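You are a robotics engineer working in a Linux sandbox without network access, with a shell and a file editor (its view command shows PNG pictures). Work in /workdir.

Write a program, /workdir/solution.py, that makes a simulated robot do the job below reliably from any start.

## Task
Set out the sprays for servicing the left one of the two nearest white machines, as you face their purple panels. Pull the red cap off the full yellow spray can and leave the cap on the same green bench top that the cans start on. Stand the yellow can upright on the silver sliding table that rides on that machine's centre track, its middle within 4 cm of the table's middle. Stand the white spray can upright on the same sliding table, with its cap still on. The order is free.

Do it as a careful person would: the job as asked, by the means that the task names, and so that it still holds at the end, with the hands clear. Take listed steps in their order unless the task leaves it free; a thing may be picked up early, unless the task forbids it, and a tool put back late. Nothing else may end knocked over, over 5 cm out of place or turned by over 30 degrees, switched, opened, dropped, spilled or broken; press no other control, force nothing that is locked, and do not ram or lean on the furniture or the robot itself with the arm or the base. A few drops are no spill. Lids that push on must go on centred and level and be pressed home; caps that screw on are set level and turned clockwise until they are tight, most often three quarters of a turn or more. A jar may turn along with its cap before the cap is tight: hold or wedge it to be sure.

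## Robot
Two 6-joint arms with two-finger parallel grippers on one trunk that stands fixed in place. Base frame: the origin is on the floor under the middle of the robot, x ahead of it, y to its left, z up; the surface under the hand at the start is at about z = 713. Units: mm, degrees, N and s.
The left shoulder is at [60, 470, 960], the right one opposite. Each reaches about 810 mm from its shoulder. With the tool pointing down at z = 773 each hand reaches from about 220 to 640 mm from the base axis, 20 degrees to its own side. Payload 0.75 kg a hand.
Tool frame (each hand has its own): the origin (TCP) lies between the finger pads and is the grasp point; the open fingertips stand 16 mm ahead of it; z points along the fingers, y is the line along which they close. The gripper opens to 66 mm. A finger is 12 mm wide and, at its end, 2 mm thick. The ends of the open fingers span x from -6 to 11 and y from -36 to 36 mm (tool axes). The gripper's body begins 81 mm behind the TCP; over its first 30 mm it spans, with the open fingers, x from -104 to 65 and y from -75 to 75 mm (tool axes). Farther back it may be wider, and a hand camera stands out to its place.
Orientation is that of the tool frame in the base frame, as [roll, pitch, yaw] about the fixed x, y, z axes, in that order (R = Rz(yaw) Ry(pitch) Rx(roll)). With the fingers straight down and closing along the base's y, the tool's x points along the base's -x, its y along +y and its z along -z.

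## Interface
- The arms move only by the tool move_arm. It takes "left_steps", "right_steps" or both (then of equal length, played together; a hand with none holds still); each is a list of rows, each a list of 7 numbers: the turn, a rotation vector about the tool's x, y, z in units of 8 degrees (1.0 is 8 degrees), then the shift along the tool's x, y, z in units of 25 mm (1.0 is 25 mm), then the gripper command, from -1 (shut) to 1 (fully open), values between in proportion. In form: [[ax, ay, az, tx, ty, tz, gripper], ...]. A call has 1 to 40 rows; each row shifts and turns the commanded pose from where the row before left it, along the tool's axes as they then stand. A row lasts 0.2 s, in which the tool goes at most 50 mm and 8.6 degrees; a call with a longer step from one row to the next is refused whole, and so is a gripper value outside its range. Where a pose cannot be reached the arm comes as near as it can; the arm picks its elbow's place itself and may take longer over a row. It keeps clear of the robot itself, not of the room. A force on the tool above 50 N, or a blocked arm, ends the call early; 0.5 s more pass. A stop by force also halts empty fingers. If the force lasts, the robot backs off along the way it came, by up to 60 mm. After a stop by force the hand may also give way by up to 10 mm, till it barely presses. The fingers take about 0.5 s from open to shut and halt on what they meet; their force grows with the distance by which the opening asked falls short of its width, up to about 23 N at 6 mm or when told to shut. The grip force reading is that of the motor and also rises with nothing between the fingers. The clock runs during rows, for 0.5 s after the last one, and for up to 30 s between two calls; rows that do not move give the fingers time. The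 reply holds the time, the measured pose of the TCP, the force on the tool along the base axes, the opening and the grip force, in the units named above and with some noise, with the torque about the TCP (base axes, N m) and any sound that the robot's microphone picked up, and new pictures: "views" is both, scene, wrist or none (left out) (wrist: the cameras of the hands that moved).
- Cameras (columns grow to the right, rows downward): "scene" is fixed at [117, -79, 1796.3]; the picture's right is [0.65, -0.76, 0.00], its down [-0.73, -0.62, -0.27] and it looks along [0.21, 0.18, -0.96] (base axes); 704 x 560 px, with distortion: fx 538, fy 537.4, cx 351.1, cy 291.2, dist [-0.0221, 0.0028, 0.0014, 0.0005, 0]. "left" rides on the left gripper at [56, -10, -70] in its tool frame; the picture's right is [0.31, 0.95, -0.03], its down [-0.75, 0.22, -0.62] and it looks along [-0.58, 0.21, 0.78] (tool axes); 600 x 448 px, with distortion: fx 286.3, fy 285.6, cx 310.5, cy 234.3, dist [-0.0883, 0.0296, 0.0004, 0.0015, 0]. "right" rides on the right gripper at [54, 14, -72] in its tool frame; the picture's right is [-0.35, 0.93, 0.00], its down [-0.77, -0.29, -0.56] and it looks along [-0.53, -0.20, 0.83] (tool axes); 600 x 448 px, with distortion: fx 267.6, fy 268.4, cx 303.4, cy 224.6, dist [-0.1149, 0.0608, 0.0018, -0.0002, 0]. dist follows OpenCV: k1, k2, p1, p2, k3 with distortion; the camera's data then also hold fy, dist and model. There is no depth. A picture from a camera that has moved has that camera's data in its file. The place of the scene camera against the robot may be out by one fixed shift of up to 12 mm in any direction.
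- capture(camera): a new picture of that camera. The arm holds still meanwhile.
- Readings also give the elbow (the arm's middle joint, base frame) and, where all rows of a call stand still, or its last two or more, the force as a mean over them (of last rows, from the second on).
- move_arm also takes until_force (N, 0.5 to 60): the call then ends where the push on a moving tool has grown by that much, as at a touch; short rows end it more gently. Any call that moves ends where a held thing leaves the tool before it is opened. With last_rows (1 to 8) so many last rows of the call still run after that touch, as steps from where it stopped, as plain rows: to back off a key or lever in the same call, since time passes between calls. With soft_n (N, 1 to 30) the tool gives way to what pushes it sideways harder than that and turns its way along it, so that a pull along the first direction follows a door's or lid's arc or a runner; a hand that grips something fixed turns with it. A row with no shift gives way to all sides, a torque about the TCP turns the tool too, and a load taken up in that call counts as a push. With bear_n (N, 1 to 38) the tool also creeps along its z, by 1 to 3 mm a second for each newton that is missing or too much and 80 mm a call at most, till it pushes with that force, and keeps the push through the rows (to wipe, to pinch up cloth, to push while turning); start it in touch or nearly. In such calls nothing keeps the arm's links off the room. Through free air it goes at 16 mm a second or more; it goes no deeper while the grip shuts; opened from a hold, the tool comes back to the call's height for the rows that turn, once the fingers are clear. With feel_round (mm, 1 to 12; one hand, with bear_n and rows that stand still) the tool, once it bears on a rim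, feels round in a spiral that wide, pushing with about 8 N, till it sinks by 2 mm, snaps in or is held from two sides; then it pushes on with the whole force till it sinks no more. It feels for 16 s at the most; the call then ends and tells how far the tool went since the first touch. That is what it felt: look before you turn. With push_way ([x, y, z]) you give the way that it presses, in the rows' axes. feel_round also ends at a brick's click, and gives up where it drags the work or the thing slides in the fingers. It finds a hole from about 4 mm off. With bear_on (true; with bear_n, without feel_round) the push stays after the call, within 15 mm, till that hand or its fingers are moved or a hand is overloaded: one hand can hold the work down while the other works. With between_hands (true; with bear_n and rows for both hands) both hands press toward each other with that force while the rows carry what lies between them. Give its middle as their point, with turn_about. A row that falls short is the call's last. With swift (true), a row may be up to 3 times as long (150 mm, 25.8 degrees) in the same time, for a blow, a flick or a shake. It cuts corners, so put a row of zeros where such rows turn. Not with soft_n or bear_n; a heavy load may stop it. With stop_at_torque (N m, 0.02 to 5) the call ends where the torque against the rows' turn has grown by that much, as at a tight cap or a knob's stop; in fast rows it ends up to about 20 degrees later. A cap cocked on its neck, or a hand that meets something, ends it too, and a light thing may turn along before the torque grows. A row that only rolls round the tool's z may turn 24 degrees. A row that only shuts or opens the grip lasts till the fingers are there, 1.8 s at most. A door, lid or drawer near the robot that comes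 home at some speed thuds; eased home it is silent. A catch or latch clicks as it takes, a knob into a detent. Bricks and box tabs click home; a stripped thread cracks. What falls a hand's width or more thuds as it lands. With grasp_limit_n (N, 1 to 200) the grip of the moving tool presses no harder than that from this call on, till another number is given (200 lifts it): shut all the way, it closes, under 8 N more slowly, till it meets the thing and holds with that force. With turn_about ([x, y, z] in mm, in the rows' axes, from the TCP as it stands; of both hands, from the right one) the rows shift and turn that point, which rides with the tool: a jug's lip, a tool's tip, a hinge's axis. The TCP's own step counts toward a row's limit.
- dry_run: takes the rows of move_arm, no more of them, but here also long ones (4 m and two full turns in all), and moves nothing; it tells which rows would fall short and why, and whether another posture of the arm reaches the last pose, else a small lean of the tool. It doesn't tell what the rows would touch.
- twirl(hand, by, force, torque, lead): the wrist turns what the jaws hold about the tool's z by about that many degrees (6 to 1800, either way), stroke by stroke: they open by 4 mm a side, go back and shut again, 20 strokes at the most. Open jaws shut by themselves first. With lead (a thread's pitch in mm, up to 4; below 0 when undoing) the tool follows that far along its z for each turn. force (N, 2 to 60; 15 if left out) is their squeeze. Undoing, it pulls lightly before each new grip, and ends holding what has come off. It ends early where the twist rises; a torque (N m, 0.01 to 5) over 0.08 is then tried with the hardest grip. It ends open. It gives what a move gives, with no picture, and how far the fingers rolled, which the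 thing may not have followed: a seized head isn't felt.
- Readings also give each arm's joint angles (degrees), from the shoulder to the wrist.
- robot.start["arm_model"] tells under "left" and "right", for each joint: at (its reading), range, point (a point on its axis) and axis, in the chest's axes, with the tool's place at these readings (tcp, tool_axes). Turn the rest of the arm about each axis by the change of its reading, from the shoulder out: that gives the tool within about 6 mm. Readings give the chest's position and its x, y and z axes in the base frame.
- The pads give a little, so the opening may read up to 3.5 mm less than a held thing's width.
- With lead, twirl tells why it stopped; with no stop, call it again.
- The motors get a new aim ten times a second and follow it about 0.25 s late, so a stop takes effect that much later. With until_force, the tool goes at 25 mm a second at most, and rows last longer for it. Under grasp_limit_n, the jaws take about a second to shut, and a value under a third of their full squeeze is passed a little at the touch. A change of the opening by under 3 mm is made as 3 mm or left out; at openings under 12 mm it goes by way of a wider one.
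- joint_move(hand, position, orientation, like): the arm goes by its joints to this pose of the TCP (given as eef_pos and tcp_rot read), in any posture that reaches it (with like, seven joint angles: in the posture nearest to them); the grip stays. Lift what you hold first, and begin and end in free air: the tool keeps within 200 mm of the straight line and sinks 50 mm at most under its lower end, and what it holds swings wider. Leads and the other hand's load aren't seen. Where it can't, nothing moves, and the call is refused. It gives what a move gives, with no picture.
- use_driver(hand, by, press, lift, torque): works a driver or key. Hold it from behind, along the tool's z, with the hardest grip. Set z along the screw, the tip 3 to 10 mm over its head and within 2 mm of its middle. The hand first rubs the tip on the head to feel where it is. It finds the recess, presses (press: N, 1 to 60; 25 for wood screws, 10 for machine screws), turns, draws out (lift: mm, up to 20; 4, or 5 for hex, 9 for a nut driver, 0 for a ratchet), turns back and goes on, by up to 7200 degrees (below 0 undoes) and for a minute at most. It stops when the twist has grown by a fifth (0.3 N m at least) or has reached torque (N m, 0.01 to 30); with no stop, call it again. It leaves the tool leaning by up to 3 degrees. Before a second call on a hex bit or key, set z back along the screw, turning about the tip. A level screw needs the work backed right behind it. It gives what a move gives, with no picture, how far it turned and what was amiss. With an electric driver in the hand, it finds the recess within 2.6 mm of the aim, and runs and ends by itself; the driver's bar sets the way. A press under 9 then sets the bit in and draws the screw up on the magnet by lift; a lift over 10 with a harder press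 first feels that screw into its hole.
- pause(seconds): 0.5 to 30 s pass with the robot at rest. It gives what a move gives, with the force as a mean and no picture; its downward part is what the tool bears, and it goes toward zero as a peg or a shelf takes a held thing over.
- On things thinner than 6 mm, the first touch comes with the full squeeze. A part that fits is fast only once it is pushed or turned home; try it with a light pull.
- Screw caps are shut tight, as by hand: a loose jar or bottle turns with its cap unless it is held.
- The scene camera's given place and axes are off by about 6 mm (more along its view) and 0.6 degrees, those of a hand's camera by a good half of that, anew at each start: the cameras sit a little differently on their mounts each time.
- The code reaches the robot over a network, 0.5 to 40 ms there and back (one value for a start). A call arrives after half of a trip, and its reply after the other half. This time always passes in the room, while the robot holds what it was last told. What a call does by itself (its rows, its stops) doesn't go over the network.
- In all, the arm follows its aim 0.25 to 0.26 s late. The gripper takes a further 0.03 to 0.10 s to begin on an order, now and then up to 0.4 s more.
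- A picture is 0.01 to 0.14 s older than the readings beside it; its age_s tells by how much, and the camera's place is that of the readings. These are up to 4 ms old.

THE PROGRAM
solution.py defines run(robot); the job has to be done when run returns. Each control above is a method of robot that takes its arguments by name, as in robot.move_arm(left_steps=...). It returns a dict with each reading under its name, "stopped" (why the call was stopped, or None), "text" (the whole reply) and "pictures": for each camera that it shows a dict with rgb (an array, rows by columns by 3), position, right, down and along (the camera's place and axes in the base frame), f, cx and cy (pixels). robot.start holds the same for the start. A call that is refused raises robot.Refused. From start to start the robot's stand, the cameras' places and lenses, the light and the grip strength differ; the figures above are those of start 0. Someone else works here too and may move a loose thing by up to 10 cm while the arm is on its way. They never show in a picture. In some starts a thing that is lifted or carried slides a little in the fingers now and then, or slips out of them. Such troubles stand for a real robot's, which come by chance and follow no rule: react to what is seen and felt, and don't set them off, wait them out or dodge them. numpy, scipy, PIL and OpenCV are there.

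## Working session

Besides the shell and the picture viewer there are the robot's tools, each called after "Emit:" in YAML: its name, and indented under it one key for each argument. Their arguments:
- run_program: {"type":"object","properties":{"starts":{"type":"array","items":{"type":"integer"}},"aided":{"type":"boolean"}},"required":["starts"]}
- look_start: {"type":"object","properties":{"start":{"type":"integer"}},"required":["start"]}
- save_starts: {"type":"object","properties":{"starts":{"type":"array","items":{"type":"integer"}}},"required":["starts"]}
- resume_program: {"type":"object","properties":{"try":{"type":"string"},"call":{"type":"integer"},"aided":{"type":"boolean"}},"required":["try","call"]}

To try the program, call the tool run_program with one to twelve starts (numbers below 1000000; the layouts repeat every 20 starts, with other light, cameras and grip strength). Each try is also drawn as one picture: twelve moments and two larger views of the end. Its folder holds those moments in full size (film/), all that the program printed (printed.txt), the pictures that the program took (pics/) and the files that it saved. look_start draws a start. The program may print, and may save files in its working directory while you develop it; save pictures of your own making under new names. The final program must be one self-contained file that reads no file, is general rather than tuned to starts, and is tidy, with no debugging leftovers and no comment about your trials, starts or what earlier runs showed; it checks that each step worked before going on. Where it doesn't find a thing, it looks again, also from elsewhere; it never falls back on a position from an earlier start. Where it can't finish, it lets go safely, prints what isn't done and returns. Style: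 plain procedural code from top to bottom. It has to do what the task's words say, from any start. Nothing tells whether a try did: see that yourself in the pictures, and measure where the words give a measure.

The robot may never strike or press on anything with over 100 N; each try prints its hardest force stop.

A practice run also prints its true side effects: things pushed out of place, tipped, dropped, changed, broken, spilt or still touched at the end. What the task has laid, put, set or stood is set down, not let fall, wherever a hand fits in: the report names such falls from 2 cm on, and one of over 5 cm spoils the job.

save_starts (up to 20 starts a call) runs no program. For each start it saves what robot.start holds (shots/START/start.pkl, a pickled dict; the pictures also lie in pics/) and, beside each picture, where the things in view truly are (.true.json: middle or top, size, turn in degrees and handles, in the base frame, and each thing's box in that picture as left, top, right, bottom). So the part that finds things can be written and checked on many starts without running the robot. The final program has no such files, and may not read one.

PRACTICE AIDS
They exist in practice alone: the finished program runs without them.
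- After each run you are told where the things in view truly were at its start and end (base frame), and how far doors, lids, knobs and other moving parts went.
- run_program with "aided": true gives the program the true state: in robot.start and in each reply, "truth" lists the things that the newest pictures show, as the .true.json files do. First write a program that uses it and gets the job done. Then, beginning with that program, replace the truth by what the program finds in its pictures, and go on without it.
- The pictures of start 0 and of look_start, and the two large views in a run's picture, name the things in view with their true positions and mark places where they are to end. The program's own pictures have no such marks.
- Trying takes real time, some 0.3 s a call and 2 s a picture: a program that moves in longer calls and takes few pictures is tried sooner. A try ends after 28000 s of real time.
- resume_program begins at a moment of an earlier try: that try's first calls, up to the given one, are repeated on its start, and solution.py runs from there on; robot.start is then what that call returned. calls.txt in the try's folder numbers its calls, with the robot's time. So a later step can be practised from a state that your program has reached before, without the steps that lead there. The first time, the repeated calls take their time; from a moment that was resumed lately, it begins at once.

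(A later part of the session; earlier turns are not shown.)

View /workdir/v/end030_left.png

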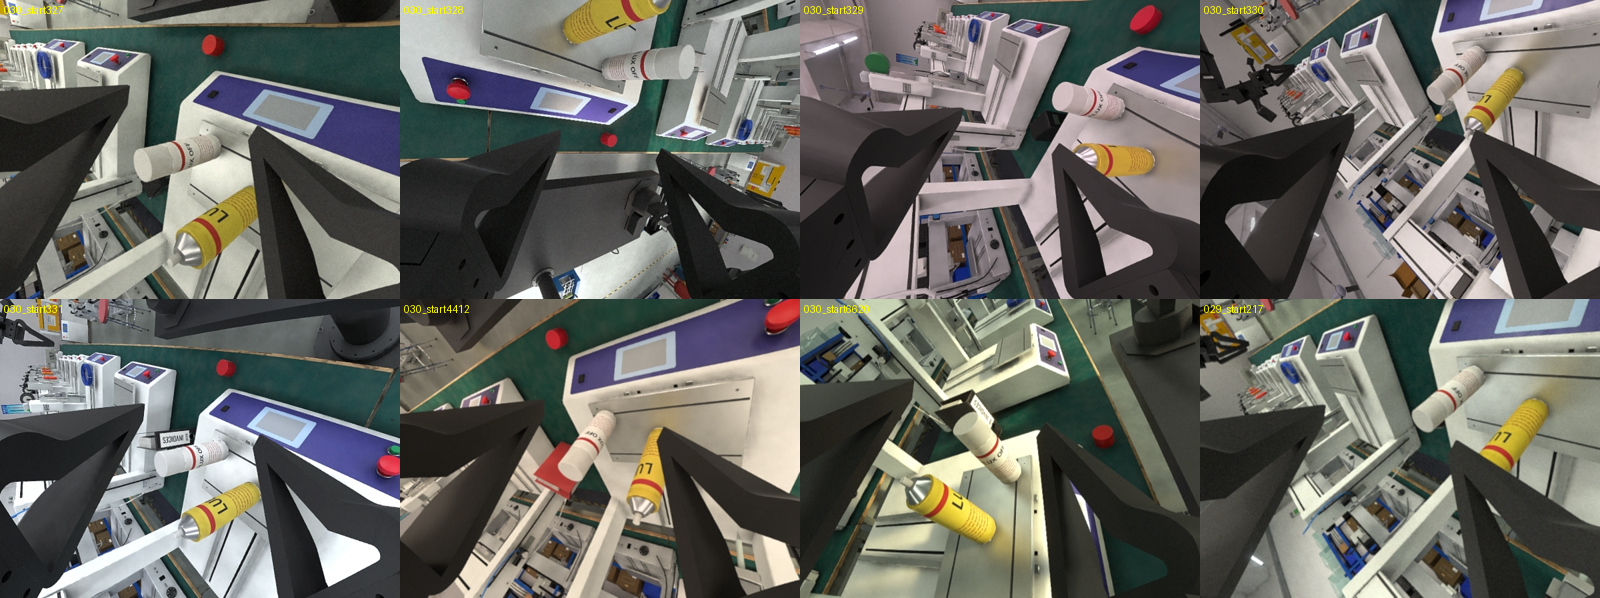

